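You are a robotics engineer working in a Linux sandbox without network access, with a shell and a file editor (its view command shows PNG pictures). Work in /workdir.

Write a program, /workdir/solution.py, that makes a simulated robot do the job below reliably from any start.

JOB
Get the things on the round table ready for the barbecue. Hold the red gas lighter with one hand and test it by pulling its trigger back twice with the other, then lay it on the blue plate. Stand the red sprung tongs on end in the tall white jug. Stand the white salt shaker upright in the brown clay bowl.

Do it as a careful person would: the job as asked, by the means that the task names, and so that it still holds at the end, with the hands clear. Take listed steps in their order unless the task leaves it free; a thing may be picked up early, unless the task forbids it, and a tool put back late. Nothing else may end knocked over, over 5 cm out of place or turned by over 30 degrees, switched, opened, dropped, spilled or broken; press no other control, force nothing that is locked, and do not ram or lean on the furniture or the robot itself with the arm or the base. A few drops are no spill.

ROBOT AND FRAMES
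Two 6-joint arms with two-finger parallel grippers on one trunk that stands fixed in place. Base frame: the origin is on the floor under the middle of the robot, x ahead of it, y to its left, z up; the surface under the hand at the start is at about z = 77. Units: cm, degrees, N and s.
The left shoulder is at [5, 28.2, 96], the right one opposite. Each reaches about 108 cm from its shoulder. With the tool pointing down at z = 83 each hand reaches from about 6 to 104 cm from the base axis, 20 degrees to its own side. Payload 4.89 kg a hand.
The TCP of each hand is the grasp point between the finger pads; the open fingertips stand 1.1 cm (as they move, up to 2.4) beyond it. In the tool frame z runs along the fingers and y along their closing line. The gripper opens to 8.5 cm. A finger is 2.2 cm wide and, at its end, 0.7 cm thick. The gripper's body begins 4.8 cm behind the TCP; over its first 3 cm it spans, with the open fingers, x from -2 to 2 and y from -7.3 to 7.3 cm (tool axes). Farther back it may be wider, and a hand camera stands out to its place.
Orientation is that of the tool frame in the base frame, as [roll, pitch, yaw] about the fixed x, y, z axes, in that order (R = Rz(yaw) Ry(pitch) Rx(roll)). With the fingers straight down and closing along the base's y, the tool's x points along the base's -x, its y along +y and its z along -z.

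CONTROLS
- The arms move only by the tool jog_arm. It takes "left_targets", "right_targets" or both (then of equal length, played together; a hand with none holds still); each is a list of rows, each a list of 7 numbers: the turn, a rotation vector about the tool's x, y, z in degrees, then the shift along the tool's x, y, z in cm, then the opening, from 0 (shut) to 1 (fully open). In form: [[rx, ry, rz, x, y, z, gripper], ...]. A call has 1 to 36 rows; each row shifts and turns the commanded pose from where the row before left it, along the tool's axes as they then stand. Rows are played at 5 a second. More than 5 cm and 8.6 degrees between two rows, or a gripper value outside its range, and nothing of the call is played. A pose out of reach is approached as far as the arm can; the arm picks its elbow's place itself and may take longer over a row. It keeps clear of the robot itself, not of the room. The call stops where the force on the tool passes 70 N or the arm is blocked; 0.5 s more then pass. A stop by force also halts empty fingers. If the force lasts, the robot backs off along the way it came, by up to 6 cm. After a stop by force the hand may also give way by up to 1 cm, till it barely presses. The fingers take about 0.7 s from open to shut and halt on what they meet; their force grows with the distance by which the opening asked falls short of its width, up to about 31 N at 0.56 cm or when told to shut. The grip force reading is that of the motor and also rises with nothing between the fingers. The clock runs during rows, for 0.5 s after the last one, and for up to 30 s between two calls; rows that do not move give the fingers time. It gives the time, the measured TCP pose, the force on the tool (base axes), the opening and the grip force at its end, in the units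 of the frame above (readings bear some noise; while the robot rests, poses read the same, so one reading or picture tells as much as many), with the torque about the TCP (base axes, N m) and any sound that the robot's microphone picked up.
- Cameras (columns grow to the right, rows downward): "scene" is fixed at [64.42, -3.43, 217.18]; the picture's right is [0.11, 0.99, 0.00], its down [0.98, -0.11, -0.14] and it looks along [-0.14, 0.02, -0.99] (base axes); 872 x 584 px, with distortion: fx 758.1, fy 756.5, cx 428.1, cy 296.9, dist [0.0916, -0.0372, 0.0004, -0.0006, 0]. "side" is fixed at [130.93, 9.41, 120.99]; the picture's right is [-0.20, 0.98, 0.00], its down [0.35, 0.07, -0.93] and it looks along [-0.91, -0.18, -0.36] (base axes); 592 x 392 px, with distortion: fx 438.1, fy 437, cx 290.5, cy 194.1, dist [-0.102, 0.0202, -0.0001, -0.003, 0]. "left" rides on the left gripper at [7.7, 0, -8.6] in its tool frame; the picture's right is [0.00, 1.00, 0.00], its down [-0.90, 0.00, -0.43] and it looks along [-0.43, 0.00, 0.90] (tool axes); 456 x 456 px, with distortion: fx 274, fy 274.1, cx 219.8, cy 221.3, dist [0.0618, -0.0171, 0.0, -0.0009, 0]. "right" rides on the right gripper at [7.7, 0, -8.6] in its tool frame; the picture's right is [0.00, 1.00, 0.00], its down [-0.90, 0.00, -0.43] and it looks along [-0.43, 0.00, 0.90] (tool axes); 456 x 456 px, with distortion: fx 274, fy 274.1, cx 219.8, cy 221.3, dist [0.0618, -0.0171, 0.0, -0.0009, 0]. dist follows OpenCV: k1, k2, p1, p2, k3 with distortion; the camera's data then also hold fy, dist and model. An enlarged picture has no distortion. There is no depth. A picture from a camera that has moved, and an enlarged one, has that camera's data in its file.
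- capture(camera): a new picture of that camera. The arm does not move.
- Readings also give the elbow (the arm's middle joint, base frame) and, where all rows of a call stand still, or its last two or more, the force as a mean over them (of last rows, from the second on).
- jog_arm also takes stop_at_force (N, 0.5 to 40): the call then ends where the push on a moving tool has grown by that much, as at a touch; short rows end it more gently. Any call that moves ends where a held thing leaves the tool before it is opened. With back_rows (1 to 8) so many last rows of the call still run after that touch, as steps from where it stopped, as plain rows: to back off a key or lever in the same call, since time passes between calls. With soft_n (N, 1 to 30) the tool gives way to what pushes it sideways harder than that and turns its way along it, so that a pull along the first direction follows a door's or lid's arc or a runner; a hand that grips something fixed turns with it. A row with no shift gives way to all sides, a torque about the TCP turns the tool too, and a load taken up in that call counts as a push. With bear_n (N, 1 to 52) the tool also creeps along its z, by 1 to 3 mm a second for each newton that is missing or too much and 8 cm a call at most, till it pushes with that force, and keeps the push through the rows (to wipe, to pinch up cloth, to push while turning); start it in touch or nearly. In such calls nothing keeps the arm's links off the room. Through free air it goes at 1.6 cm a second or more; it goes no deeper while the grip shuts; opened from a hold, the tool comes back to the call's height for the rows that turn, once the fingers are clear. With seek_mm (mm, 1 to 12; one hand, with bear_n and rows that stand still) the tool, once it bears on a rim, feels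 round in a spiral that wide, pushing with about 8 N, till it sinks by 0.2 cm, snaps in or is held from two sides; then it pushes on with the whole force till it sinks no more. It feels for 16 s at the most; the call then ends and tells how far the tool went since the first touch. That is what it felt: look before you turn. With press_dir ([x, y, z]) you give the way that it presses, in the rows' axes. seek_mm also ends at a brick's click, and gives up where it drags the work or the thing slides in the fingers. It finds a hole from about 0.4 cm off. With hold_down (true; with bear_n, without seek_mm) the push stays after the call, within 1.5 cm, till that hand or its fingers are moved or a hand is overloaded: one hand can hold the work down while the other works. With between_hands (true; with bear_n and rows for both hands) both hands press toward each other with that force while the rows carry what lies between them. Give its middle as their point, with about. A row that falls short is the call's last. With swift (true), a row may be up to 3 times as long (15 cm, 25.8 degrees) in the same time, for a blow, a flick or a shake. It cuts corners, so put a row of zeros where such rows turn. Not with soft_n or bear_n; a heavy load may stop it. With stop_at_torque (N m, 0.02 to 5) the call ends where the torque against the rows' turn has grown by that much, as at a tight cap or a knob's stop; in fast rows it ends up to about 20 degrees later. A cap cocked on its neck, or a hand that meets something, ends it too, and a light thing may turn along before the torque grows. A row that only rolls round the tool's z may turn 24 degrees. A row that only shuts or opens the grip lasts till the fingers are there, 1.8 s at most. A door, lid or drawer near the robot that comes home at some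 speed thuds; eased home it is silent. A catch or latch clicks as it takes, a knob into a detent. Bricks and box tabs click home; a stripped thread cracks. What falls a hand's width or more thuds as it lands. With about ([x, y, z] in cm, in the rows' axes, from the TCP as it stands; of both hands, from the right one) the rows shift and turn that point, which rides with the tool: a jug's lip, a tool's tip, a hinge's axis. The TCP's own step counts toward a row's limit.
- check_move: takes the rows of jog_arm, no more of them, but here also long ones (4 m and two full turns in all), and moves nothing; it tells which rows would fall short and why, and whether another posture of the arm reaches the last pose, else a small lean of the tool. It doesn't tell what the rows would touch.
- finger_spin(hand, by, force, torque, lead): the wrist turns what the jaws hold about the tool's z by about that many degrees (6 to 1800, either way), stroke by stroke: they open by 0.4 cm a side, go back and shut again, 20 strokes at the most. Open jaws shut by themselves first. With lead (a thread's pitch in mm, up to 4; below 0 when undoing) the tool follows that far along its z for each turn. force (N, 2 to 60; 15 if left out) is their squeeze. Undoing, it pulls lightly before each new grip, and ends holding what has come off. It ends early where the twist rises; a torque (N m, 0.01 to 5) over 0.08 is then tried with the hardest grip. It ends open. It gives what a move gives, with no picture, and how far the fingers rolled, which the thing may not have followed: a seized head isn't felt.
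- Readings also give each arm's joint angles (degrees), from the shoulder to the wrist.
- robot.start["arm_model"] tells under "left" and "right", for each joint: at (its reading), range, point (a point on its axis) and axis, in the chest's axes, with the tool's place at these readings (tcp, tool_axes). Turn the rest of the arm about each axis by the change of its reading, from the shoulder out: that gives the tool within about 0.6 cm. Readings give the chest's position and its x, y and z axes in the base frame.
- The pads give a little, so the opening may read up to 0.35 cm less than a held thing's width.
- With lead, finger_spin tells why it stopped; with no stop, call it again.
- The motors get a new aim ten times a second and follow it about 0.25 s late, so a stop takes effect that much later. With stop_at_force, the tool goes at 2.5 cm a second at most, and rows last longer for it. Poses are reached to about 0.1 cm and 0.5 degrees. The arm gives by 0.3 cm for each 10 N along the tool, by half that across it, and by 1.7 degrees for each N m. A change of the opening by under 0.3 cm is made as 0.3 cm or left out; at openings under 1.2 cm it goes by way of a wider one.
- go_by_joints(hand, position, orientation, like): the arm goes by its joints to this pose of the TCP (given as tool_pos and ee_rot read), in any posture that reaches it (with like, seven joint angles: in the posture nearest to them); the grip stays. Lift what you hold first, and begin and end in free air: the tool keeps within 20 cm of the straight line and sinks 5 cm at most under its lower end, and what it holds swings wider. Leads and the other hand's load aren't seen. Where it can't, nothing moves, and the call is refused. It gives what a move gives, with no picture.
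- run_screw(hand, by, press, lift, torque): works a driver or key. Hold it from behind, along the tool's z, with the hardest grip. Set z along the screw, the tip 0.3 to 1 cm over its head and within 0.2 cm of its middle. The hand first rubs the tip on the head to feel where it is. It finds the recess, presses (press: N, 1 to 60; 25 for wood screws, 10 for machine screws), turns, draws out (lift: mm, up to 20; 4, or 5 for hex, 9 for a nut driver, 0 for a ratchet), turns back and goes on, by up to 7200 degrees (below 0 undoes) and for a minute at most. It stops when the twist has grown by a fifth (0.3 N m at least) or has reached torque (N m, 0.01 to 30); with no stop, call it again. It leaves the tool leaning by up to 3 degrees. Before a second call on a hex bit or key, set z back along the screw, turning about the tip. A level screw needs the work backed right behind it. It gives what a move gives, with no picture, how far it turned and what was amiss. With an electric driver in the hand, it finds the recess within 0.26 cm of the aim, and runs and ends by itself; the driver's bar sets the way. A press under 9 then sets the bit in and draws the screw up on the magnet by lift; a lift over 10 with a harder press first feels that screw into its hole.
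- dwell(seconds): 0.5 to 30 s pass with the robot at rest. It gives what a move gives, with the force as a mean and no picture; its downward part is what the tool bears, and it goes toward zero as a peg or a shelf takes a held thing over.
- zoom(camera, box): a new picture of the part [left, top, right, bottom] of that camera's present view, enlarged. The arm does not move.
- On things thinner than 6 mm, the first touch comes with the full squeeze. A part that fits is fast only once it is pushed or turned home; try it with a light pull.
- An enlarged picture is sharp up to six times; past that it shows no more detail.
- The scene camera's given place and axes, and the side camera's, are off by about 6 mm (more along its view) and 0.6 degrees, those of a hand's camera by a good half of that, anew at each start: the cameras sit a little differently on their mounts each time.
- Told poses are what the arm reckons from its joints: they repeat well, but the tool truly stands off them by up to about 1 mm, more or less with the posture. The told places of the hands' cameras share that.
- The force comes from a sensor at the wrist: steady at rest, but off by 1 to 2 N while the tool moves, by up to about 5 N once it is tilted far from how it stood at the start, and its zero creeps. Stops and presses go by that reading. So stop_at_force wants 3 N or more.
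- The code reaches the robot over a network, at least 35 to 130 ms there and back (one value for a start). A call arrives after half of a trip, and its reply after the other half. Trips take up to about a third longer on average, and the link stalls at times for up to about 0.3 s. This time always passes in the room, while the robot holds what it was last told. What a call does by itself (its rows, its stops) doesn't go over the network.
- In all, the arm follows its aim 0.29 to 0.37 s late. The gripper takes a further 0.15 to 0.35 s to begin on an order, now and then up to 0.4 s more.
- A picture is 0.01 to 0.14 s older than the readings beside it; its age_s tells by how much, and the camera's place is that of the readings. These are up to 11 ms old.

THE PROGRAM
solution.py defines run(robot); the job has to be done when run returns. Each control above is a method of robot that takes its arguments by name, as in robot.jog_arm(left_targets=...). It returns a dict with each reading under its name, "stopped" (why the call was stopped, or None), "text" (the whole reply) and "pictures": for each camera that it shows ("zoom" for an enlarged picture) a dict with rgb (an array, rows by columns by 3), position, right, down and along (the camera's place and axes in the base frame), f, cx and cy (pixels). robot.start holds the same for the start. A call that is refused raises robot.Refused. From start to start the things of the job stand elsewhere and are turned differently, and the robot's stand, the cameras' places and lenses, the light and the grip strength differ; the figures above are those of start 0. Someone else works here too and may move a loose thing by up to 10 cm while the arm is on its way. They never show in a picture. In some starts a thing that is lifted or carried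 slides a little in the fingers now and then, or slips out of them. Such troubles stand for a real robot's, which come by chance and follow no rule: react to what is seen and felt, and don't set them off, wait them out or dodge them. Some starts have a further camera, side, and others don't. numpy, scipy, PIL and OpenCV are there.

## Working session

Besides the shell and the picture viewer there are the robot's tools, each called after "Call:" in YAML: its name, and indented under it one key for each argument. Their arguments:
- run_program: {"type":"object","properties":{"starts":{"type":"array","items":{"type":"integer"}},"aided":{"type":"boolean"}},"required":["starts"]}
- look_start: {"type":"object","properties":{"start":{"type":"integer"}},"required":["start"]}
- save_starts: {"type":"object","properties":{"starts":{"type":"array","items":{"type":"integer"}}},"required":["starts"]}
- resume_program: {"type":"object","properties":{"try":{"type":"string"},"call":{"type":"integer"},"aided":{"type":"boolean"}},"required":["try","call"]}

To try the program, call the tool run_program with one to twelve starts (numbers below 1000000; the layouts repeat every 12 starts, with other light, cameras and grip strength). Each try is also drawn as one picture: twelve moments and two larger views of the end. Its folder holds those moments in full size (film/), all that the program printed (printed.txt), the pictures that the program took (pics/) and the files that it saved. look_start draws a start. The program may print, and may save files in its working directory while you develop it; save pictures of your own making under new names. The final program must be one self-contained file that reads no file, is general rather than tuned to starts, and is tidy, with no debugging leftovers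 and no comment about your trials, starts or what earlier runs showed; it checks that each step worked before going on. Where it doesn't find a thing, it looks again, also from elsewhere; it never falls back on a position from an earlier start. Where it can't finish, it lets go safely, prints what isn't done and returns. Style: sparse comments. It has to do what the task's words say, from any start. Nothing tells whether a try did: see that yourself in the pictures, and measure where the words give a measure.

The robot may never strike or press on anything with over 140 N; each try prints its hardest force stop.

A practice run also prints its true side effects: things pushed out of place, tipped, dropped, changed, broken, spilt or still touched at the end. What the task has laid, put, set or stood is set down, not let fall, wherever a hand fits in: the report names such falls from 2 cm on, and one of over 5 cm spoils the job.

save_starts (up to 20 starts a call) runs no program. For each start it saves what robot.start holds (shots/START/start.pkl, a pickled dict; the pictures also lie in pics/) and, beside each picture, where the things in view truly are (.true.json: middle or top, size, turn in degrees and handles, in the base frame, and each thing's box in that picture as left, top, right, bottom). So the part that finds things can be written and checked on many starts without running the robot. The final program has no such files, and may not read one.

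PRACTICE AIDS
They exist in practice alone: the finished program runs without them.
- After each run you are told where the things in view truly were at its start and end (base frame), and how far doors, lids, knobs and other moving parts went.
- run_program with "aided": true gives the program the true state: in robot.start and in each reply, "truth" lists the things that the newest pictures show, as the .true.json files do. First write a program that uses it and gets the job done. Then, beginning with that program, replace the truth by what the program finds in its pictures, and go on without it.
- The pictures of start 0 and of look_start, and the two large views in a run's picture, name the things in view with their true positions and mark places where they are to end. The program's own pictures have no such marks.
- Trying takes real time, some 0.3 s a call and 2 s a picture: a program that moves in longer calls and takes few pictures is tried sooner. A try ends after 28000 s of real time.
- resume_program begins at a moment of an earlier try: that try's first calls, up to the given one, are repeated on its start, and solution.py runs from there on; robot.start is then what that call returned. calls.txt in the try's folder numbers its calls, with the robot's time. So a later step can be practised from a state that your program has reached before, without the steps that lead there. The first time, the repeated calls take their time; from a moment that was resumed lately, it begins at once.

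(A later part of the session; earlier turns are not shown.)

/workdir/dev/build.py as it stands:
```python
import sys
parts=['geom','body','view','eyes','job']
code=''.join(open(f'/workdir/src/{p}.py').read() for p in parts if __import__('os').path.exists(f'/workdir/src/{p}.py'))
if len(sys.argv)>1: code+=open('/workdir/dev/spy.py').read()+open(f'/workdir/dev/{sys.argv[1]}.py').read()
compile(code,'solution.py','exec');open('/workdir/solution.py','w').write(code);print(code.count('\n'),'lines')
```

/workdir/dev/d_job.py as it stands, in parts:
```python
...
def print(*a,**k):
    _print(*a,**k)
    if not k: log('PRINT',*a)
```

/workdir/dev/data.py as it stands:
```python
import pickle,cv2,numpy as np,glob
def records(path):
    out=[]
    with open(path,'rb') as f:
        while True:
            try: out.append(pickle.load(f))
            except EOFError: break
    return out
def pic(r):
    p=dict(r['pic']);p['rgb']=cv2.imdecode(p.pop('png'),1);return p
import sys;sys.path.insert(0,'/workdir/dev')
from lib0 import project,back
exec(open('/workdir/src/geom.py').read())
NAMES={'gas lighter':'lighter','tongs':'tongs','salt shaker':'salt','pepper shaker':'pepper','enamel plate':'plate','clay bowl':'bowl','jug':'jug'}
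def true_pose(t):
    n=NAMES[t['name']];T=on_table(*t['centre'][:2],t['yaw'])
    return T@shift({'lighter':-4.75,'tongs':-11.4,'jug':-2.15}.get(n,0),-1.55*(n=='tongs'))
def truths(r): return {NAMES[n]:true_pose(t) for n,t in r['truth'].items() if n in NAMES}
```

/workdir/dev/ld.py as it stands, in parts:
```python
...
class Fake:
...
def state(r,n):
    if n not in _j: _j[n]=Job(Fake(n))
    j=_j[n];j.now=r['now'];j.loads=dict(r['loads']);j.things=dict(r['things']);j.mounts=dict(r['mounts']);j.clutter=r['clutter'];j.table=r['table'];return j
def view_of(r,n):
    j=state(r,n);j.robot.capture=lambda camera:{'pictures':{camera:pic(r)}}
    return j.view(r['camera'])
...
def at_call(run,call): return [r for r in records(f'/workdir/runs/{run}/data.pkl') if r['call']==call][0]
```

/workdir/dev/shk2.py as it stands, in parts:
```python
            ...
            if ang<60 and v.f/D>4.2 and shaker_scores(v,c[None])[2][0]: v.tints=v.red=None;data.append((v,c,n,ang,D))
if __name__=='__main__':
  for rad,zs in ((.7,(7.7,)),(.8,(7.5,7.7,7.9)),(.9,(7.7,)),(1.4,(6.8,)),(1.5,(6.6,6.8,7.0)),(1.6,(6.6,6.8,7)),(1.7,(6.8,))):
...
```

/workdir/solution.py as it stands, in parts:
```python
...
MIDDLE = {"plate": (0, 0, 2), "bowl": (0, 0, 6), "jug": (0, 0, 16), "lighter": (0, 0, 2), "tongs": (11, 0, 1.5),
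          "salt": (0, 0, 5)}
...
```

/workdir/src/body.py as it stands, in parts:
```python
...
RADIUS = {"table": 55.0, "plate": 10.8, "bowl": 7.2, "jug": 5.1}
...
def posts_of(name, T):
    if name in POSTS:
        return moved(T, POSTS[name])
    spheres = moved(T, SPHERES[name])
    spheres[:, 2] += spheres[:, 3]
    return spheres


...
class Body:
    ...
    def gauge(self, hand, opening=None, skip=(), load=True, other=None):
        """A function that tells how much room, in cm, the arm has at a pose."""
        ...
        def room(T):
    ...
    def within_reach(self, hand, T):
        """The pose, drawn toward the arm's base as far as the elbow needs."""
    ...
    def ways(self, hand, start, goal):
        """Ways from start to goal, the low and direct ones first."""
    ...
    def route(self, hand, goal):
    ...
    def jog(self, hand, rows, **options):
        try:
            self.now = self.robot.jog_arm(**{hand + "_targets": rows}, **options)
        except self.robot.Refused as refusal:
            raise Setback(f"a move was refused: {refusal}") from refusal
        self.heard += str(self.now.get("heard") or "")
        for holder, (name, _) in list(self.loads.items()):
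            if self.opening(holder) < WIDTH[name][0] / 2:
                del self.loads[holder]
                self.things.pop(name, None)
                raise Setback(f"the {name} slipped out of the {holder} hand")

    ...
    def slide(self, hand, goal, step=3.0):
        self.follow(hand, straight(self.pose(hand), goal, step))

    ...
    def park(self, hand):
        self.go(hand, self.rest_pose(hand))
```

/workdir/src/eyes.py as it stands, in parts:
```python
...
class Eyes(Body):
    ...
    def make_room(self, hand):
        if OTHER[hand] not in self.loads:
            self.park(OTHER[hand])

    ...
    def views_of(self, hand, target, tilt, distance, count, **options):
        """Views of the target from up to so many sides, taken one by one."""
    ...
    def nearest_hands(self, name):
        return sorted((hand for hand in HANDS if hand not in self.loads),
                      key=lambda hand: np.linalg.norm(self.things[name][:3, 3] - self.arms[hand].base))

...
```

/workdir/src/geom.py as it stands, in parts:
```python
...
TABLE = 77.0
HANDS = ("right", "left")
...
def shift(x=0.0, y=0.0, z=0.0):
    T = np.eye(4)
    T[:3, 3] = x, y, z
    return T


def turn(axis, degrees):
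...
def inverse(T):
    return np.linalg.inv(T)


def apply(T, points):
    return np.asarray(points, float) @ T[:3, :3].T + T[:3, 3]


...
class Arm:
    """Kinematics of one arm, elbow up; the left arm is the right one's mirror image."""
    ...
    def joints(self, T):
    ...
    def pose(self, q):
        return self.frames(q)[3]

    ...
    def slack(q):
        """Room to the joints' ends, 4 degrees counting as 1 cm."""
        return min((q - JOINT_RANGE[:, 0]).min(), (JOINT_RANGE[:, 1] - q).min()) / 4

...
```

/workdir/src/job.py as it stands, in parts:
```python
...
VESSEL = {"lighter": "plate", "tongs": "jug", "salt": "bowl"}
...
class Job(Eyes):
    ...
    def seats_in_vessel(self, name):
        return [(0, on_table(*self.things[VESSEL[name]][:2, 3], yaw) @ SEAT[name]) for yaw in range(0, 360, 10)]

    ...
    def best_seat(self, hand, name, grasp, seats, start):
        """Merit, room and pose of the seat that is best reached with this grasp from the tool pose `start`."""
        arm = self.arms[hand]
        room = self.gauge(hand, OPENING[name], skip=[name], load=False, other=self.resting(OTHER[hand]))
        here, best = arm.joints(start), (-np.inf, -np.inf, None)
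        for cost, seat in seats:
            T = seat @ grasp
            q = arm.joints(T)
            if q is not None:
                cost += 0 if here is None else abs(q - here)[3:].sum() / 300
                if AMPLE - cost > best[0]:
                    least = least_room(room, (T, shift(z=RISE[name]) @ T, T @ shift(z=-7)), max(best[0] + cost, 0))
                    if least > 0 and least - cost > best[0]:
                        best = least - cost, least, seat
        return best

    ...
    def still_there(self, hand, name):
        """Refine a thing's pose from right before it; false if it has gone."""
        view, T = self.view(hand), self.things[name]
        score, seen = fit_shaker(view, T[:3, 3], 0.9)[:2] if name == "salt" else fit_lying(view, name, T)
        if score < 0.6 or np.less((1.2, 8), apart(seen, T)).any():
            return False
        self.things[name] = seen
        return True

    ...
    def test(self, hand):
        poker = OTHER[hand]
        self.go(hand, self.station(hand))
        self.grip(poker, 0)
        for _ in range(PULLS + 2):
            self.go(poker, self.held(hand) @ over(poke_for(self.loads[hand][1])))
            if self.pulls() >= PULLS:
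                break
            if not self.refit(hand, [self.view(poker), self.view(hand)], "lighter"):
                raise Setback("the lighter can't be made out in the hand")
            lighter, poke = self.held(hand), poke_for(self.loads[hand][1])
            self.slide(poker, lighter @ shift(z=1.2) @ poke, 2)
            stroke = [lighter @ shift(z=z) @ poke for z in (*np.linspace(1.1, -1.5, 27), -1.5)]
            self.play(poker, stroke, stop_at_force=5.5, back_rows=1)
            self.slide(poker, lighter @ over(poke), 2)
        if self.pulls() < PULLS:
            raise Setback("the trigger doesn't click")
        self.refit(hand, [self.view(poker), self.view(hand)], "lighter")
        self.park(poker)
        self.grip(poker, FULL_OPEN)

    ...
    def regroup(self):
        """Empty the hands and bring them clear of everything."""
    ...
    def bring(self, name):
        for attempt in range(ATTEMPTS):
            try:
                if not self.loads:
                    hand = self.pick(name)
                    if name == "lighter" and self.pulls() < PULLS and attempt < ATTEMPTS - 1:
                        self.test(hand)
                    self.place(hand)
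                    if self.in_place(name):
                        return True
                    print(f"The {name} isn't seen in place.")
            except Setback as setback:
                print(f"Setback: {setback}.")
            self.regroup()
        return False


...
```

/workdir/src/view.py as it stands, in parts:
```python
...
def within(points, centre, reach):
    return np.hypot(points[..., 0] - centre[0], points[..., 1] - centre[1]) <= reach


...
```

```bash
cd /workdir && sed -i 's/if score < 0.6 or np.less((1.2, 8), apart(seen, T)).any():/if score < (0.72 if name == "salt" else SURE[name]) or np.less((1.2, 8), apart(seen, T)).any():/' src/job.py && grep -n "" runs/014_start6/calls.txt | sed -n 104,110p | cut -c1-200; cat > /tmp/c.py <<'E'
exec(open('/workdir/dev/ld.py').read())
r=at_call('014_start6',104);j=state(r,6);hand='left'
T=j.pose(hand)@shift(z=4.5);g=inverse(j.things['salt'])@T;T=shift(z=4)@T
def setpose(j,hand,T):
    j.now=dict(j.now);j.now[hand+'_tool_pos']=T[:3,3];j.now[hand+'_ee_rot']=Rotation.from_matrix(T[:3,:3]).as_euler('xyz',degrees=True);j.now[hand+'_joint angles']=np.insert(j.arms[hand].joints(T),2,0)
T=j.within_reach(hand,T);setpose(j,hand,T);j.now['left_opening']=3.7;j.loads={hand:('salt',g)}
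print(j.arms[hand].joints(T),j.pose('right')[:3,3],{k:v[:2,3] for k,v in j.things.items()})
m,l,seat=j.best_seat(hand,'salt',g,j.seats_in_vessel('salt'),T);H=shift(z=8)@seat@g;room=j.gauge(hand)
print(m,l,j.arms[hand].joints(H),room(T),room(H))
for k,path in enumerate(j.ways(hand,T,H)):
    if k<14 or k%10==0: print(k,len(path),np.array([room(P) for P in path]).round(1)[::2])
print(j.route(hand,H) is None)
E
python3 /tmp/c.py
```

```text
104:104 222.8 s capture
105:105 223.7 s jog_arm
106:106 226.5 s jog_arm
107:107 228.6 s jog_arm
108:108 229.8 s jog_arm
109:109 232.2 s jog_arm
110:110 233.1 s jog_arm
[  10.96   79.59   16.96  134.52  102.98 -163.69] [ 37.92 -41.84 113.97] {'plate': array([ 51.15, -22.32]), 'bowl': array([75.8 , -5.95]), 'jug': array([55.4 ,  7.85]), 'lighter': array([ 49.6 , -26.51]), 'salt': array([106.84,  14.52]), 'pepper': array([100.9 ,   6.93]), 'standing tongs': array([55.4 ,  7.85])}
-0.00652176813941141 1.0696942046685396 [ 14.1   48.87  63.05 114.99  50.3   95.03] 1.4046156294274046 2.846044327466002
0 15 [ 1.3 -0.9  0.8  5.   5.7  1.9  1.9  2.8]
1 37 [ 1.8  2.5  0.4 -1.5 -3.  -2.7 -1.1 -0.2  1.9  3.8  5.4  5.6  4.5  3.2  1.7  0.6  1.1  3.   2.8]
2 16 [ 2.7 -0.1 -0.   3.   6.3  4.1  2.   2.9]
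3 38 [ 2.7  3.4  1.4 -0.6 -1.9 -1.8 -1.   0.3  1.5  3.2  5.2  6.6  5.8  4.4  2.9  1.3  1.1  2.1  3.2]
4 18 [ 2.6  1.3 -0.9  2.   5.1  5.6  4.2  3.7  3.7]
5 40 [2.6 3.6 3.4 1.7 0.8 0.8 0.7 1.3 2.6 4.  5.5 7.1 7.6 6.2 4.7 3.3 2.7 3.  4.3 3.7]
6 20 [ 2.8  2.8 -0.1  0.5  3.5  6.5  5.9  5.7  6.2  4.6]
7 42 [2.8 2.8 3.8 4.4 4.9 4.8 4.8 4.9 5.4 6.3 7.3 8.5 9.6 9.3 8.3 7.3 6.7 6.8 7.2 6.9 4.6]
8 22 [ 2.8  2.8  1.3 -0.9  2.   5.1  8.4  9.  10.5  9.8  5.1]
9 44 [ 2.8  2.8  3.5  4.   4.5  5.1  5.6  6.1  6.6  7.1  7.6  8.2  8.7  9.2  9.7 10.2 10.7 11.3 11.5 10.8  9.8  5.1]
10 26 [ 2.8  2.8  2.8  1.3 -0.9  2.   5.1  8.5 11.5 10.5 10.1  9.7  5. ]
11 48 [ 2.8  2.8  2.8  3.2  3.6  4.1  4.5  4.9  5.4  5.8  6.2  6.7  7.1  7.6  8.   8.4  8.9  9.3  9.7 10.2 10.6 10.1  9.7  5. ]
12 29 [ 2.8  2.8  2.8  2.8  1.3 -0.9  2.1  5.1  8.5 11.5 10.4  8.1 10.1  9.6  2.8]
13 51 [ 2.8  2.8  2.8  2.8  3.   3.3  3.6  3.9  4.1  4.4  4.7  5.   5.3  5.5  5.8  6.1  6.4  6.7  6.9  7.2  7.5  7.8  8.1 10.1  9.6  2.8]
20 32 [ 2.8  2.8  2.8  2.8  5.1  7.4  6.1  3.   0.1 -1.6 -2.3 -2.3 -1.4  0.   1.7  3.8]
30 35 [ 2.8  2.8  1.   0.1  3.   1.5  0.2  0.2  0.2  1.2  8.2  9.   9.4  9.8  9.2 10.1  8.   2.8]
40 46 [  2.7   2.8   3.3   0.4  -6.2 -12.6 -19.  -25.4 -31.8 -38.2 -44.6 -36.9 -29.2 -21.5 -13.8  -6.2  -1.9   3.7   8.1   9.8  10.1   9.7   5. ]
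50 51 [ 2.8  2.8  2.8  2.8 -inf -inf -inf -inf -inf -inf -inf -inf  1.2  4.8  5.9  6.6  7.1  7.5  7.8  8.2  8.8  9.4 10.2 10.1  8.1  2.8]
60 47 [ 2.8  2.8  2.5 -inf -inf -inf -inf -inf -inf -inf -inf  3.1  5.1  5.   5.3  6.1  8.6 10.9 10.9 10.9 10.6 10.1  7.5  2.8]
70 38 [  2.4   1.1  -4.2  -9.4 -14.6 -19.7 -24.8 -29.8 -34.8 -39.9 -34.8 -29.8 -24.7 -19.7 -14.7  -9.6  -4.5  -0.6   2.4]
80 43 [ 2.8  2.8  2.8  2.7  4.6  5.6  6.2  6.5  6.6  6.4  5.7  4.9  5.8  5.1  0.7  1.3  5.9 10.  10.  10.1  7.9  2.8]
90 43 [ 1.6 -0.3  0.7  2.4  2.   2.8  4.4  6.2  8.   8.8  8.8  8.7  8.6  8.6  8.8  9.2  9.7 10.4 10.7 10.1  7.3  2.8]
True
```

```bash
cd /workdir && python3 - <<'E'
s=open('src/job.py').read()
s=s.replace('''                cost += 0 if here is None else abs(q - here)[3:].sum() / 300
''','''                travel = abs(q - (q if here is None else here))
                cost += travel[3:].sum() / 300 + 3 * (travel[5] > 180)
''')
open('src/job.py','w').write(s)
E
cat > dev/mc.py <<'E'
exec(open('/workdir/dev/ld.py').read())
import time,io,contextlib
LAY={}
for n in range(12):
    R=records(f'/workdir/runs/014_start{n}/data.pkl' if n>1 else f'/workdir/runs/011_start{n}/data.pkl');r=[x for x in R if x['things']][0];LAY[n]=(r['things'],r['clutter'],r['table'])
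class Kin:
    Refused=RuntimeError
    def __init__(s,n):
        s.start={k:v for k,v in Fake(n).start.items() if k!='pictures'};s.now=dict(s.start);s.job=None;s.rows=0
    def jog_arm(s,**kw):
        j=s.job;hand='left' if 'left_targets' in kw else 'right';T=j.pose(hand);now=dict(s.now,stopped=None,heard='click' if kw.get('back_rows') else None)
        for row in kw[hand+'_targets']:
            D=shift(*row[3:6]);D[:3,:3]=Rotation.from_rotvec(row[:3],degrees=True).as_matrix();N=T@D;q=j.arms[hand].joints(N);s.rows+=1
            if q is not None and Arm.slack(q)>-1: T=N
        now[hand+'_tool_pos']=T[:3,3];now[hand+'_ee_rot']=Rotation.from_matrix(T[:3,:3]).as_euler('xyz',degrees=True);now[hand+'_joint angles']=np.insert(j.arms[hand].joints(T),2,0)
        o=row[6]*8.5
        if o==0:
            for name,w in (('lighter',2.6),('tongs',1.35),('salt',3.75)):
                if (hand in j.loads and j.loads[hand][0]==name) or (name==j.current and not j.loads and T[2,3]<TABLE+8): o=w
        now[hand+'_opening']=o;s.now=now;return now
class Sim(Job):
    def view(s,c): return None
    def spot(s,v,name,c,r): return 1,s.things.get(name,s.last.get(name)).copy()
    def still_there(s,h,n): return True
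    def refit(s,*a): return True
    def lower(s,hand,goal): s.slide(hand,goal);return 0
    def locate(s,name,hand=None):
        s.last=dict(s.things);Job.locate(s,name,hand)
    def in_place(s,name):
        vessel=VESSEL[name];hand=s.nearest_hands(vessel)[0];s.make_room(hand)
        return any(True for _ in s.views_of(hand,apply(s.things[vessel],MIDDLE[vessel]),25,38,3,skip=[name,vessel,'standing tongs']))
def layout(seed):
    rng=np.random.default_rng(seed);n=seed%12;things,clutter,table=LAY[n];things={k:T.copy() for k,T in things.items()};note=[]
    for name in rng.choice(['lighter','tongs','salt','plate','bowl','jug'],2,replace=False):
        for _ in range(50):
            a=rng.uniform(0,360);d=rng.uniform(4,10);spin=rng.uniform(-180,180) if rng.random()<.3 else rng.uniform(-20,20)
            m=shift(*apply(things[name],MIDDLE[name]))
            T=shift(d*np.cos(np.radians(a)),d*np.sin(np.radians(a)))@m@turn('z',0 if name=='salt' else spin)@inverse(m)@things[name]
            me=posts_of(name,T);oth=np.vstack([clutter]+[posts_of(k,P) for k,P in things.items() if k!=name])
            gap=(np.hypot(me[:,None,0]-oth[:,0],me[:,None,1]-oth[:,1])-me[:,None,3]-oth[:,3]).min()
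            inside=any(within(me,things[k][:3,3],RADIUS[k]).any() for k in('plate','bowl','jug') if k!=name)
            if gap>2 and not inside and within(me,table,54).all() and not(name=='salt' and min(np.hypot(T[0,3]-6,T[1,3]-y) for y in(42,-42))>107): things[name]=T;note.append(str(name));break
    return n,things,clutter,table,note
def one(seed):
    n,things,clutter,table,note=layout(seed);k=Kin(n);j=Sim(k);k.job=j;j.current=None;j.last={}
    for h in HANDS: j.park(h)
    j.things,j.clutter,j.table=things,clutter,table;res=[];buf=io.StringIO();t=time.time()
    with contextlib.redirect_stdout(buf):
        for name in VESSEL: j.current=name;res.append(j.bring(name))
        j.regroup()
    return j,f"{seed} lay {n} {note} {'OK' if all(res) else 'FAIL '+str(res)} rows {k.rows} cpu {time.time()-t:.0f} "+buf.getvalue().replace('\n',' ').replace('Setback: ','')
if __name__=='__main__':
    for seed in range(int(sys.argv[1]),int(sys.argv[2])):
        try: print(one(seed)[1],flush=True)
        except Exception as e:
            import traceback;print(seed,'CRASH',traceback.format_exc()[-600:],flush=True)
E
timeout 200 python3 dev/mc.py 0 4; (nohup python3 dev/mc.py 4 160 > /tmp/mc1.txt 2>&1 &) ; python3 dev/build.py d_job
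```

```text
0 lay 0 ['bowl', 'plate'] OK rows 552 cpu 5 
1 lay 1 ['salt', 'plate'] OK rows 496 cpu 3 
2 lay 2 ['tongs', 'bowl'] OK rows 562 cpu 5 
3 lay 3 ['lighter', 'bowl'] OK rows 584 cpu 4 
1336 lines
```

Call:
run_program:
  starts: [20,21,22,23,24,25,26,27,28,29,30,31]
  aided: true

```text
start 20: the program ran to its end; ended at 285 s after 141 calls; force stops 0; side effects: none; picture: runs/015_start20/film.png
truly, at the start (base frame, cm): gas lighter middle [47.3, -6.3, 78.1], turned -13.0 degrees; lighter trigger middle [44.6, -5.7, 79.6], slid to -0.0 (shut 0.0, open 0.4); enamel plate middle [52.9, -28.3, 78.1], turned 76.0 degrees; tongs middle [52.5, 23.0, 78.5], turned -81.0 degrees; jug top [65.5, 21.7, 77.4], turned -26.0 degrees; salt shaker middle [105.3, -5.0, 80.8], turned -136.0 degrees; clay bowl middle [67.8, -4.0, 80.1], turned 0.0 degrees; jug middle [67.4, 20.8, 85.0], turned -26.0 degrees; tea sachet middle [85.7, 21.8, 80.1], turned 110.0 degrees; tea sachet middle [89.0, 23.0, 80.1], turned 110.0 degrees; sachet box middle [89.0, 23.0, 79.7], turned 20.0 degrees; tea sachet middle [92.3, 24.2, 80.1], turned 110.0 degrees; sugar jar middle [105.0, 22.0, 83.0], turned 0.0 degrees; pepper shaker middle [97.5, 6.0, 80.8], turned 0.0 degrees
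truly, at the end (base frame, cm): gas lighter middle [53.0, -28.0, 79.3], turned 60.0 degrees; lighter trigger middle [51.7, -30.4, 80.8], slid to -0.0 (shut 0.0, open 0.4); enamel plate middle [52.8, -28.3, 78.1], turned 76.0 degrees; tongs middle [66.6, 20.9, 90.8], turned 51.0 degrees; salt shaker middle [67.7, -4.2, 81.3], turned -126.0 degrees; clay bowl middle [67.8, -4.0, 80.1], turned 0.0 degrees
truly, parts that move: lighter trigger slides from 0 (shut) to 4 (open) mm: -0 at the start, -0 to 3 on the way, -0 at the end
Setback: lost sight of the lighter on the way there.
All done.

start 21: the program ran to its end; ended at 285 s after 142 calls; force stops 0; side effects: none; picture: runs/015_start21/film.png
truly, at the start (base frame, cm): gas lighter middle [41.8, -7.5, 78.1], turned 68.0 degrees; lighter trigger middle [40.8, -10.1, 79.6], slid to -0.0 (shut 0.0, open 0.4); enamel plate middle [60.4, -21.4, 78.1], turned 99.0 degrees; tongs middle [59.6, 13.3, 78.5], turned -65.0 degrees; salt shaker middle [103.4, 4.5, 80.8], turned 174.0 degrees; clay bowl middle [90.2, -0.1, 80.1], turned -66.0 degrees; jug middle [60.5, 37.4, 85.0], turned 81.0 degrees; tea sachet middle [90.7, 21.8, 80.1], turned 110.0 degrees
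truly, at the end (base frame, cm): gas lighter middle [60.7, -21.1, 79.2], turned 69.0 degrees; lighter trigger middle [59.6, -23.6, 80.7], slid to -0.0 (shut 0.0, open 0.4); enamel plate middle [60.4, -21.4, 78.1], turned 99.0 degrees; tongs middle [62.1, 35.4, 90.8], turned -22.0 degrees; salt shaker middle [90.1, 0.4, 81.3], turned 169.0 degrees; clay bowl middle [90.2, -0.1, 80.1], turned -66.0 degrees; jug middle [60.6, 37.4, 85.0], turned 81.0 degrees
truly, parts that move: lighter trigger slides from 0 (shut) to 4 (open) mm: -0 at the start, -0 to 3.1 on the way, -0 at the end
Setback: lost sight of the lighter on the way there.
All done.

start 22: the program ran to its end; ended at 276 s after 126 calls; force stops 0; side effects: none; picture: runs/015_start22/film.png
truly, at the start (base frame, cm): gas lighter middle [44.7, 1.6, 78.1], turned -152.0 degrees; lighter trigger middle [47.1, 2.9, 79.6], slid to -0.0 (shut 0.0, open 0.4); enamel plate middle [51.1, -25.3, 78.1], turned -137.0 degrees; tongs middle [63.8, 16.3, 78.5], turned -166.0 degrees; jug top [94.7, 9.1, 77.4], turned 78.0 degrees; salt shaker middle [110.8, -57.1, 80.8], turned -79.0 degrees; clay bowl middle [85.0, -27.3, 80.1], turned -53.0 degrees; jug middle [95.1, 11.2, 85.0], turned 78.0 degrees
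truly, at the end (base frame, cm): gas lighter middle [50.7, -26.2, 79.2], turned -101.0 degrees; lighter trigger middle [51.3, -23.5, 80.6], slid to -0.0 (shut 0.0, open 0.4); enamel plate middle [51.1, -25.3, 78.1], turned -137.0 degrees; tongs middle [93.8, 7.3, 90.8], turned -23.0 degrees; jug top [94.7, 9.1, 77.4], turned 78.0 degrees; salt shaker middle [85.4, -27.4, 81.3], turned -58.0 degrees; clay bowl middle [85.0, -27.3, 80.1], turned -53.0 degrees
truly, parts that move: lighter trigger slides from 0 (shut) to 4 (open) mm: -0 at the start, -0 to 2.9 on the way, -0 at the end
All done.

start 23: the program ran to its end; ended at 260 s after 129 calls; force stops 0; side effects: none; picture: runs/015_start23/film.png
truly, at the start (base frame, cm): gas lighter middle [50.3, 1.8, 78.1], turned -53.0 degrees; lighter trigger middle [48.6, 4.0, 79.6], slid to -0.0 (shut 0.0, open 0.4); enamel plate middle [58.6, -26.7, 78.1], turned 11.0 degrees; tongs middle [39.9, 14.6, 78.5], turned -90.0 degrees; jug top [66.7, 32.2, 77.4], turned -62.0 degrees; salt shaker middle [99.3, -4.4, 80.8], turned 91.0 degrees; clay bowl middle [76.5, -1.1, 80.1], turned 37.0 degrees; jug middle [67.7, 30.3, 85.0], turned -62.0 degrees; tea sachet middle [85.7, 16.8, 80.1], turned 110.0 degrees
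truly, at the end (base frame, cm): gas lighter middle [58.4, -26.8, 79.3], turned -110.0 degrees; lighter trigger middle [59.3, -24.3, 80.8], slid to -0.0 (shut 0.0, open 0.4); enamel plate middle [58.6, -26.6, 78.1], turned 11.0 degrees; tongs middle [67.7, 32.3, 90.8], turned 71.0 degrees; jug top [66.7, 32.2, 77.4], turned -62.0 degrees; salt shaker middle [76.5, -0.5, 81.3], turned 101.0 degrees; clay bowl middle [76.5, -1.1, 80.1], turned 37.0 degrees; jug middle [67.7, 30.3, 85.0], turned -62.0 degrees
truly, parts that move: lighter trigger slides from 0 (shut) to 4 (open) mm: -0 at the start, -0 to 2.9 on the way, -0 at the end
All done.

start 24: the program ran to its end; ended at 274 s after 128 calls; force stops 0; side effects: none; picture: runs/015_start24/film.png
truly, at the start (base frame, cm): gas lighter middle [34.1, -5.0, 78.1], turned 173.0 degrees; lighter trigger middle [36.8, -5.4, 79.6], slid to -0.0 (shut 0.0, open 0.4); enamel plate middle [52.6, -29.0, 78.1], turned -167.0 degrees; tongs middle [38.1, 11.2, 78.5], turned -146.0 degrees; salt shaker middle [81.8, -14.0, 80.8], turned -100.0 degrees; clay bowl middle [62.8, 6.6, 80.1], turned 69.0 degrees; jug middle [51.3, 30.6, 85.0], turned 159.0 degrees; tea sachet middle [85.7, 21.8, 80.1], turned 110.0 degrees; tea sachet middle [89.0, 23.0, 80.1], turned 110.0 degrees
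truly, at the end (base frame, cm): gas lighter middle [52.5, -28.9, 79.3], turned 60.0 degrees; lighter trigger middle [51.0, -31.2, 80.8], slid to -0.0 (shut 0.0, open 0.4); enamel plate middle [52.6, -29.0, 78.1], turned -167.0 degrees; tongs middle [53.8, 28.0, 90.8], turned -20.0 degrees; salt shaker middle [62.4, 6.9, 81.3], turned -80.0 degrees; clay bowl middle [62.8, 6.6, 80.1], turned 69.0 degrees; jug middle [51.3, 30.5, 85.0], turned 159.0 degrees
truly, parts that move: lighter trigger slides from 0 (shut) to 4 (open) mm: -0 at the start, -0 to 2.9 on the way, -0 at the end
All done.

start 25: the program ran to its end; ended at 283 s after 146 calls; force stops 0; side effects: none; picture: runs/015_start25/film.png
truly, at the start (base frame, cm): gas lighter middle [44.0, 1.3, 78.1], turned -19.0 degrees; lighter trigger middle [41.4, 2.2, 79.6], slid to -0.0 (shut 0.0, open 0.4); enamel plate middle [49.4, -24.8, 78.1], turned -65.0 degrees; tongs middle [68.5, 10.2, 78.5], turned 167.0 degrees; jug top [55.8, 47.1, 77.4], turned -100.0 degrees; salt shaker middle [96.1, -14.3, 80.8], turned 133.0 degrees; clay bowl middle [81.1, -6.6, 80.1], turned 80.0 degrees; jug middle [55.4, 45.0, 85.0], turned -100.0 degrees; tea sachet middle [85.7, 21.8, 80.1], turned 110.0 degrees
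truly, at the end (base frame, cm): gas lighter middle [49.6, -24.5, 79.2], turned 49.0 degrees; lighter trigger middle [47.8, -26.5, 80.7], slid to -0.0 (shut 0.0, open 0.4); enamel plate middle [49.4, -24.8, 78.1], turned -65.0 degrees; tongs middle [56.7, 46.5, 90.8], turned -77.0 degrees; jug top [55.8, 47.1, 77.4], turned -100.0 degrees; salt shaker middle [81.2, -6.5, 81.3], turned 138.0 degrees; clay bowl middle [81.4, -6.5, 80.1], turned 77.0 degrees; jug middle [55.4, 45.0, 85.0], turned -100.0 degrees
truly, parts that move: lighter trigger slides from 0 (shut) to 4 (open) mm: -0 at the start, -0 to 3 on the way, -0 at the end
Setback: lost sight of the tongs on the way there.
All done.

start 26: the program ran to its end; ended at 262 s after 125 calls; force stops 0; side effects: none; picture: runs/015_start26/film.png
truly, at the start (base frame, cm): gas lighter middle [44.8, -12.5, 78.1], turned 175.0 degrees; lighter trigger middle [47.5, -12.7, 79.6], slid to -0.0 (shut 0.0, open 0.4); enamel plate middle [58.2, -30.8, 78.1], turned -168.0 degrees; tongs middle [69.8, 6.8, 78.5], turned 3.0 degrees; salt shaker middle [96.9, 6.1, 80.8], turned -53.0 degrees; clay bowl middle [90.5, -13.3, 80.1], turned -157.0 degrees; jug middle [69.7, 25.7, 85.0], turned -151.0 degrees; tea sachet middle [90.7, 16.8, 80.1], turned 110.0 degrees; tea sachet middle [94.0, 18.0, 80.1], turned 110.0 degrees; sachet box middle [94.0, 18.0, 79.7], turned 20.0 degrees
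truly, at the end (base frame, cm): gas lighter middle [58.7, -30.6, 79.2], turned 57.0 degrees; lighter trigger middle [57.1, -32.8, 80.7], slid to -0.0 (shut 0.0, open 0.4); enamel plate middle [58.2, -30.8, 78.1], turned -168.0 degrees; tongs middle [70.5, 28.1, 90.8], turned 92.0 degrees; salt shaker middle [90.6, -13.1, 81.3], turned -59.0 degrees; clay bowl middle [90.5, -13.3, 80.1], turned -157.0 degrees
truly, parts that move: lighter trigger slides from 0 (shut) to 4 (open) mm: -0 at the start, -0 to 2.9 on the way, -0 at the end
All done.

start 27: the program ran to its end; ended at 546 s after 293 calls; force stops 0; side effects: claybowl was pushed out of place; picture: runs/015_start27/film.png
truly, at the start (base frame, cm): gas lighter middle [51.4, 4.8, 78.1], turned -147.0 degrees; lighter trigger middle [53.7, 6.3, 79.6], slid to -0.0 (shut 0.0, open 0.4); enamel plate middle [80.4, -12.1, 78.1], turned -17.0 degrees; tongs middle [41.7, 8.4, 78.5], turned -131.0 degrees; salt shaker middle [101.7, 57.3, 80.8], turned 80.0 degrees; clay bowl middle [85.4, 30.5, 80.1], turned 116.0 degrees; jug middle [48.5, 50.7, 85.0], turned 49.0 degrees; tea sachet middle [69.9, 44.2, 80.1], turned 155.0 degrees; tea sachet middle [71.4, 47.4, 80.1], turned 155.0 degrees; sachet box middle [71.4, 47.4, 79.7], turned 65.0 degrees; tea sachet middle [72.9, 50.5, 80.1], turned 155.0 degrees
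truly, at the end (base frame, cm): gas lighter middle [80.3, -12.4, 79.3], turned -99.0 degrees; lighter trigger middle [80.6, -9.7, 80.8], slid to -0.0 (shut 0.0, open 0.4); enamel plate middle [80.4, -12.1, 78.1], turned -17.0 degrees; tongs middle [48.5, 49.8, 90.8], turned 0.0 degrees; salt shaker middle [54.6, 1.3, 81.3], turned -11.0 degrees; clay bowl middle [56.3, 2.6, 80.1], turned 110.0 degrees; jug middle [48.5, 50.7, 85.0], turned 49.0 degrees
truly, parts that move: lighter trigger slides from 0 (shut) to 4 (open) mm: -0 at the start, -0 to 3 on the way, -0 at the end
Setback: the salt won't go into place.
Setback: the salt is nowhere to be seen.
Setback: the salt is nowhere to be seen.
Setback: the salt is nowhere to be seen.
Setback: the salt is nowhere to be seen.
Setback: the salt is nowhere to be seen.
Setback: the salt is nowhere to be seen.
Not done: putting the salt in place.

start 28: the program ran to its end; ended at 274 s after 126 calls; force stops 0; side effects: none; picture: runs/015_start28/film.png
truly, at the start (base frame, cm): gas lighter middle [41.6, -5.0, 78.1], turned 25.0 degrees; lighter trigger middle [39.1, -6.1, 79.6], slid to -0.0 (shut 0.0, open 0.4); enamel plate middle [49.4, -24.7, 78.1], turned 56.0 degrees; tongs middle [68.4, -9.6, 78.5], turned -33.0 degrees; jug top [98.9, 2.2, 77.4], turned 47.0 degrees; salt shaker middle [99.1, -49.4, 80.8], turned -107.0 degrees; clay bowl middle [91.7, -28.1, 80.1], turned -110.0 degrees
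truly, at the end (base frame, cm): gas lighter middle [49.4, -24.7, 79.3], turned 69.0 degrees; lighter trigger middle [48.4, -27.2, 80.8], slid to -0.0 (shut 0.0, open 0.4); enamel plate middle [49.4, -24.8, 78.1], turned 56.0 degrees; tongs middle [98.3, 0.6, 90.8], turned -7.0 degrees; jug top [98.8, 2.1, 77.4], turned 47.0 degrees; salt shaker middle [91.9, -28.0, 81.3], turned -97.0 degrees; clay bowl middle [91.7, -28.1, 80.1], turned -110.0 degrees
truly, parts that move: lighter trigger slides from 0 (shut) to 4 (open) mm: -0 at the start, -0 to 3 on the way, -0 at the end
All done.

start 29: the program ran to its end; ended at 264 s after 126 calls; force stops 0; side effects: none; picture: runs/015_start29/film.png
truly, at the start (base frame, cm): gas lighter middle [39.0, -0.3, 78.1], turned -159.0 degrees; lighter trigger middle [41.6, 0.7, 79.6], slid to -0.0 (shut 0.0, open 0.4); enamel plate middle [49.0, -23.0, 78.1], turned 0.0 degrees; tongs middle [55.0, 11.4, 78.5], turned -171.0 degrees; jug top [56.6, 27.5, 77.4], turned 126.0 degrees; salt shaker middle [73.1, 6.0, 80.8], turned 8.0 degrees; clay bowl middle [73.7, -9.4, 80.1], turned -128.0 degrees; jug middle [55.3, 29.2, 85.0], turned 126.0 degrees; tea sachet middle [90.7, 21.8, 80.1], turned 110.0 degrees; tea sachet middle [94.0, 23.0, 80.1], turned 110.0 degrees; sachet box middle [94.0, 23.0, 79.7], turned 20.0 degrees; tea sachet middle [97.3, 24.2, 80.1], turned 110.0 degrees
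truly, at the end (base frame, cm): gas lighter middle [48.9, -23.4, 79.2], turned -100.0 degrees; lighter trigger middle [49.6, -20.7, 80.7], slid to -0.0 (shut 0.0, open 0.4); enamel plate middle [49.0, -23.0, 78.1], turned 0.0 degrees; tongs middle [58.0, 27.6, 90.8], turned -4.0 degrees; jug top [56.5, 27.5, 77.4], turned 125.0 degrees; salt shaker middle [73.3, -9.4, 81.3], turned -2.0 degrees; clay bowl middle [73.7, -9.4, 80.1], turned -128.0 degrees; jug middle [55.3, 29.2, 85.0], turned 125.0 degrees
truly, parts that move: lighter trigger slides from 0 (shut) to 4 (open) mm: -0 at the start, -0 to 3.4 on the way, -0 at the end
All done.

start 30: the program ran to its end; ended at 341 s after 165 calls; force stops 0; side effects: none; picture: runs/015_start30/film.png
truly, at the start (base frame, cm): gas lighter middle [48.2, -2.3, 78.1], turned 4.0 degrees; lighter trigger middle [45.5, -2.5, 79.6], slid to -0.0 (shut 0.0, open 0.4); enamel plate middle [51.0, -22.0, 78.1], turned 0.0 degrees; tongs middle [42.5, 20.2, 78.5], turned 95.0 degrees; jug top [55.6, 8.0, 77.4], turned 81.0 degrees; salt shaker middle [106.7, 14.6, 80.8], turned 66.0 degrees; clay bowl middle [76.1, -6.0, 80.1], turned 176.0 degrees; jug middle [55.9, 10.1, 85.0], turned 81.0 degrees; tea sachet middle [85.7, 26.8, 80.1], turned 110.0 degrees; tea sachet middle [89.0, 28.0, 80.1], turned 110.0 degrees; sachet box middle [89.0, 28.0, 79.7], turned 20.0 degrees
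truly, at the end (base frame, cm): gas lighter middle [50.8, -22.1, 79.2], turned 71.0 degrees; lighter trigger middle [50.0, -24.6, 80.8], slid to -0.0 (shut 0.0, open 0.4); enamel plate middle [51.0, -22.0, 78.1], turned 0.0 degrees; tongs middle [53.7, 5.8, 90.8], turned 73.0 degrees; jug top [55.6, 8.0, 77.4], turned 80.0 degrees; salt shaker middle [75.4, -5.9, 81.3], turned -9.0 degrees; clay bowl middle [76.1, -6.0, 80.1], turned 176.0 degrees
truly, parts that move: lighter trigger slides from 0 (shut) to 4 (open) mm: -0 at the start, -0 to 2.9 on the way, -0 at the end
Setback: lost sight of the lighter on the way there.
Setback: the tongs slipped out of the left hand.
All done.

start 31: the program ran to its end; ended at 255 s after 126 calls; force stops 0; side effects: none; picture: runs/015_start31/film.png
truly, at the start (base frame, cm): gas lighter middle [44.0, -0.6, 78.1], turned -7.0 degrees; lighter trigger middle [41.3, -0.2, 79.6], slid to -0.0 (shut 0.0, open 0.4); enamel plate middle [48.4, -27.5, 78.1], turned -20.0 degrees; tongs middle [45.3, 11.7, 78.5], turned -180.0 degrees; jug top [61.8, 23.4, 77.4], turned -19.0 degrees; salt shaker middle [103.6, -11.5, 80.8], turned -140.0 degrees; clay bowl middle [76.2, -14.4, 80.1], turned -24.0 degrees; jug middle [63.8, 22.7, 85.0], turned -19.0 degrees; tea sachet middle [90.7, 16.8, 80.1], turned 110.0 degrees; tea sachet middle [94.0, 18.0, 80.1], turned 110.0 degrees; sachet box middle [94.0, 18.0, 79.7], turned 20.0 degrees; tea sachet middle [97.3, 19.2, 80.1], turned 110.0 degrees
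truly, at the end (base frame, cm): gas lighter middle [48.5, -27.6, 79.2], turned 50.0 degrees; lighter trigger middle [46.7, -29.7, 80.8], slid to -0.0 (shut 0.0, open 0.4); enamel plate middle [48.4, -27.5, 78.1], turned -20.0 degrees; tongs middle [60.6, 22.0, 90.8], turned -58.0 degrees; salt shaker middle [76.1, -14.6, 81.3], turned -140.0 degrees; clay bowl middle [76.2, -14.4, 80.1], turned -23.0 degrees; jug middle [63.8, 22.7, 85.0], turned -19.0 degrees
truly, parts that move: lighter trigger slides from 0 (shut) to 4 (open) mm: -0 at the start, -0 to 3.3 on the way, -0 at the end
All done.
```

```bash
cd /workdir; awk '/plan \[.salt/{f=1} f' runs/015_start27/log.txt | grep -v "^spot" | sed 's/np.float64//g; s/array//g; s/stopped in row/row/' | cut -c1-140 | head -60; wc -l /tmp/mc1.txt; grep -vE "cpu [0-9]+ $" /tmp/mc1.txt | cut -c1-260
```

```text
plan ['salt'] ('left', 30, 'ahead') call 100 t 217.5 cpu 0.4
plan ['salt'] ('left', 30, 'ahead') call 102 t 220.3 cpu 0.4
still_there ['left', 'salt'] (True, 'salt 0.2 0.2') call 105 t 227.8 cpu 0.1
still_there ['left', 'salt'] (True, 'salt 0.2 0.2') call 107 t 229.0 cpu 0.1
   ** MOVED salt shaker [101.7, 57.3, 80.8] 80.0 -> [101.8, 57.6, 80.9] 80.0 0 call 110 jog_arm
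   held salt shaker [ 0.23 -0.    0.73] tilt 0 believed 0.0 z [77.9, 85.6] open 3.8 39.4 t 235.6 call 111
pick ['salt']  call 111 t 235.6 cpu 1.6
   seat [1.25 1.43] [-10.  46.  81. 138.  62. 113.]
   held salt shaker [0.13 0.06 0.67] tilt 1 believed 0.0 z [82.4, 90.1] open 3.8 38.5 t 239.2 call 112
   held salt shaker [0.17 0.03 0.69] tilt 1 believed 0.0 z [82.4, 90.1] open 3.8 38.4 t 243.4 call 113
vessel_stays ['bowl'] (True, 'bowl -0.3 0.2') call 114 t 243.4 cpu 0.0
lined_up ['left'] True call 114 t 243.4 cpu 0.2
   held salt shaker [0.16 0.07 0.65] tilt 1 believed 0.0 z [82.2, 90.0] open 3.8 38.7 t 244.5 call 115
   held salt shaker [0.11 0.06 0.69] tilt 1 believed 0.0 z [77.5, 85.2] open 3.77 38.6 t 247.5 call 116
   stopped: row 12 (left hand): the force on the tool changed by as muc call 116
   held salt shaker [0.16 0.07 0.69] tilt 1 believed 0.0 z [77.5, 85.2] open 3.77 39.0 t 248.7 call 117
   stopped: row 4 (left hand): the force on the tool changed by as much call 117
lower ['left'] ((3.21), [-0.8, -0.4, 1.3]) call 117 t 248.7 cpu 0.0
   held salt shaker [0.16 0.06 0.67] tilt 1 believed 0.0 z [82.2, 90.0] open 3.77 38.4 t 250.3 call 118
   seat [1.4  1.43] [-10.  46.  81. 138.  62. 113.]
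   held salt shaker [0.17 0.05 0.66] tilt 1 believed 0.0 z [82.2, 90.0] open 3.77 38.6 t 251.3 call 119
vessel_stays ['bowl'] (True, 'bowl -0.3 0.2') call 120 t 251.3 cpu 0.1
lined_up ['left'] True call 120 t 251.3 cpu 0.2
   held salt shaker [0.14 0.05 0.68] tilt 1 believed 0.0 z [82.3, 90.0] open 3.77 38.8 t 252.4 call 121
   held salt shaker [0.12 0.02 0.69] tilt 0 believed 0.0 z [77.5, 85.2] open 3.77 38.9 t 255.6 call 122
   stopped: row 13 (left hand): the force on the tool changed by as muc call 122
   held salt shaker [0.12 0.02 0.69] tilt 0 believed 0.0 z [77.5, 85.2] open 3.77 38.6 t 256.9 call 123
   stopped: row 4 (left hand): the force on the tool changed by as much call 123
lower ['left'] ((3.21), [0.4, -0.7, 1.1]) call 123 t 256.9 cpu 0.0
   held salt shaker [0.11 0.1  0.63] tilt 1 believed 0.0 z [82.2, 90.0] open 3.77 38.5 t 258.5 call 124
   seat [1.4  1.43] [-10.  46.  81. 138.  62. 113.]
   held salt shaker [0.1  0.14 0.59] tilt 1 believed 0.0 z [82.3, 90.0] open 3.77 39.1 t 259.6 call 125
vessel_stays ['bowl'] (True, 'bowl -0.3 0.2') call 126 t 259.6 cpu 0.1
lined_up ['left'] True call 126 t 259.6 cpu 0.2
   held salt shaker [0.09 0.03 0.63] tilt 0 believed 0.0 z [82.2, 90.0] open 3.77 38.2 t 260.7 call 127
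   held salt shaker [0.08 0.06 0.69] tilt 0 believed 0.0 z [77.5, 85.2] open 3.77 38.8 t 263.7 call 128
   stopped: row 12 (left hand): the force on the tool changed by as muc call 128
   held salt shaker [0.09 0.03 0.68] tilt 0 believed 0.0 z [77.5, 85.2] open 3.77 39.0 t 265.0 call 129
   stopped: row 4 (left hand): the force on the tool changed by as much call 129
lower ['left'] ((3.22), [-0.3, -1.0, 0.8]) call 129 t 265.0 cpu 0.0
   held salt shaker [0.14 0.08 0.62] tilt 0 believed 0.0 z [82.3, 90.0] open 3.77 38.6 t 266.5 call 130
   seat [1.4  1.43] [-10.  46.  81. 138.  62. 113.]
   held salt shaker [0.14 0.05 0.65] tilt 0 believed 0.0 z [82.2, 90.0] open 3.77 38.9 t 267.6 call 131
vessel_stays ['bowl'] (True, 'bowl -0.3 0.2') call 132 t 267.6 cpu 0.0
lined_up ['left'] True call 132 t 267.6 cpu 0.2
   held salt shaker [0.14 0.05 0.68] tilt 0 believed 0.0 z [82.3, 90.0] open 3.77 38.4 t 268.6 call 133
   held salt shaker [0.12 0.04 0.7 ] tilt 0 believed 0.0 z [77.5, 85.2] open 3.77 38.4 t 271.8 call 134
   stopped: row 13 (left hand): the force on the tool changed by as muc call 134
   held salt shaker [0.13 0.04 0.7 ] tilt 0 believed 0.0 z [77.5, 85.2] open 3.77 38.8 t 273.1 call 135
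   stopped: row 4 (left hand): the force on the tool changed by as much call 135
lower ['left'] ((3.2), [0.2, -1.0, 1.4]) call 135 t 273.1 cpu 0.0
   held salt shaker [0.11 0.11 0.61] tilt 0 believed 0.0 z [82.3, 90.0] open 3.77 38.5 t 274.6 call 136
   seat [1.4  1.43] [-10.  46.  81. 138.  62. 113.]
   held salt shaker [0.12 0.1  0.6 ] tilt 0 believed 0.0 z [82.3, 90.0] open 3.77 39.1 t 275.7 call 137
vessel_stays ['bowl'] (True, 'bowl -0.3 0.2') call 138 t 275.7 cpu 0.1
lined_up ['left'] True call 138 t 275.7 cpu 0.2
   held salt shaker [0.12 0.09 0.68] tilt 0 believed 0.0 z [82.3, 90.1] open 3.77 39.2 t 276.8 call 139
   held salt shaker [0.11 0.08 0.68] tilt 0 believed 0.0 z [77.5, 85.2] open 3.77 38.8 t 279.9 call 140
   stopped: row 13 (left hand): the force on the tool changed by as muc call 140
   held salt shaker [0.11 0.08 0.68] tilt 0 believed 0.0 z [77.5, 85.2] open 3.77 39.0 t 281.2 call 141
156 /tmp/mc1.txt
18 lay 6 ['salt', 'bowl'] FAIL [True, True, False] rows 601 cpu 5 neither hand can get at the salt. neither hand can get at the salt. neither hand can get at the salt. neither hand can get at the salt. neither hand can get at the salt. neither hand can get at 
41 lay 5 ['plate', 'jug'] FAIL [True, False, True] rows 489 cpu 11 neither hand can get at the tongs. neither hand can get at the tongs. neither hand can get at the tongs. neither hand can get at the tongs. neither hand can get at the tongs. neither hand can g
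63 lay 3 ['salt', 'plate'] FAIL [True, True, False] rows 614 cpu 6 neither hand can get at the salt. neither hand can get at the salt. neither hand can get at the salt. neither hand can get at the salt. neither hand can get at the salt. neither hand can get at
87 lay 3 ['jug', 'plate'] FAIL [True, True, False] rows 615 cpu 5 neither hand can get at the salt. neither hand can get at the salt. neither hand can get at the salt. neither hand can get at the salt. neither hand can get at the salt. neither hand can get at 
112 lay 4 ['lighter', 'jug'] FAIL [True, False, True] rows 1342 cpu 9 the right hand can't reach the jug with this grasp. the left hand can't reach the jug with this grasp. the right hand can't reach the jug with this grasp. the right hand can't reach the jug 
129 lay 9 ['jug', 'salt'] OK rows 741 cpu 14 no clear way for the left arm. 
135 lay 3 ['salt', 'plate'] FAIL [True, True, False] rows 618 cpu 5 neither hand can get at the salt. neither hand can get at the salt. neither hand can get at the salt. neither hand can get at the salt. neither hand can get at the salt. neither hand can get a
147 lay 3 ['jug', 'lighter'] FAIL [True, True, False] rows 632 cpu 5 neither hand can get at the salt. neither hand can get at the salt. neither hand can get at the salt. neither hand can get at the salt. neither hand can get at the salt. neither hand can get 
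```

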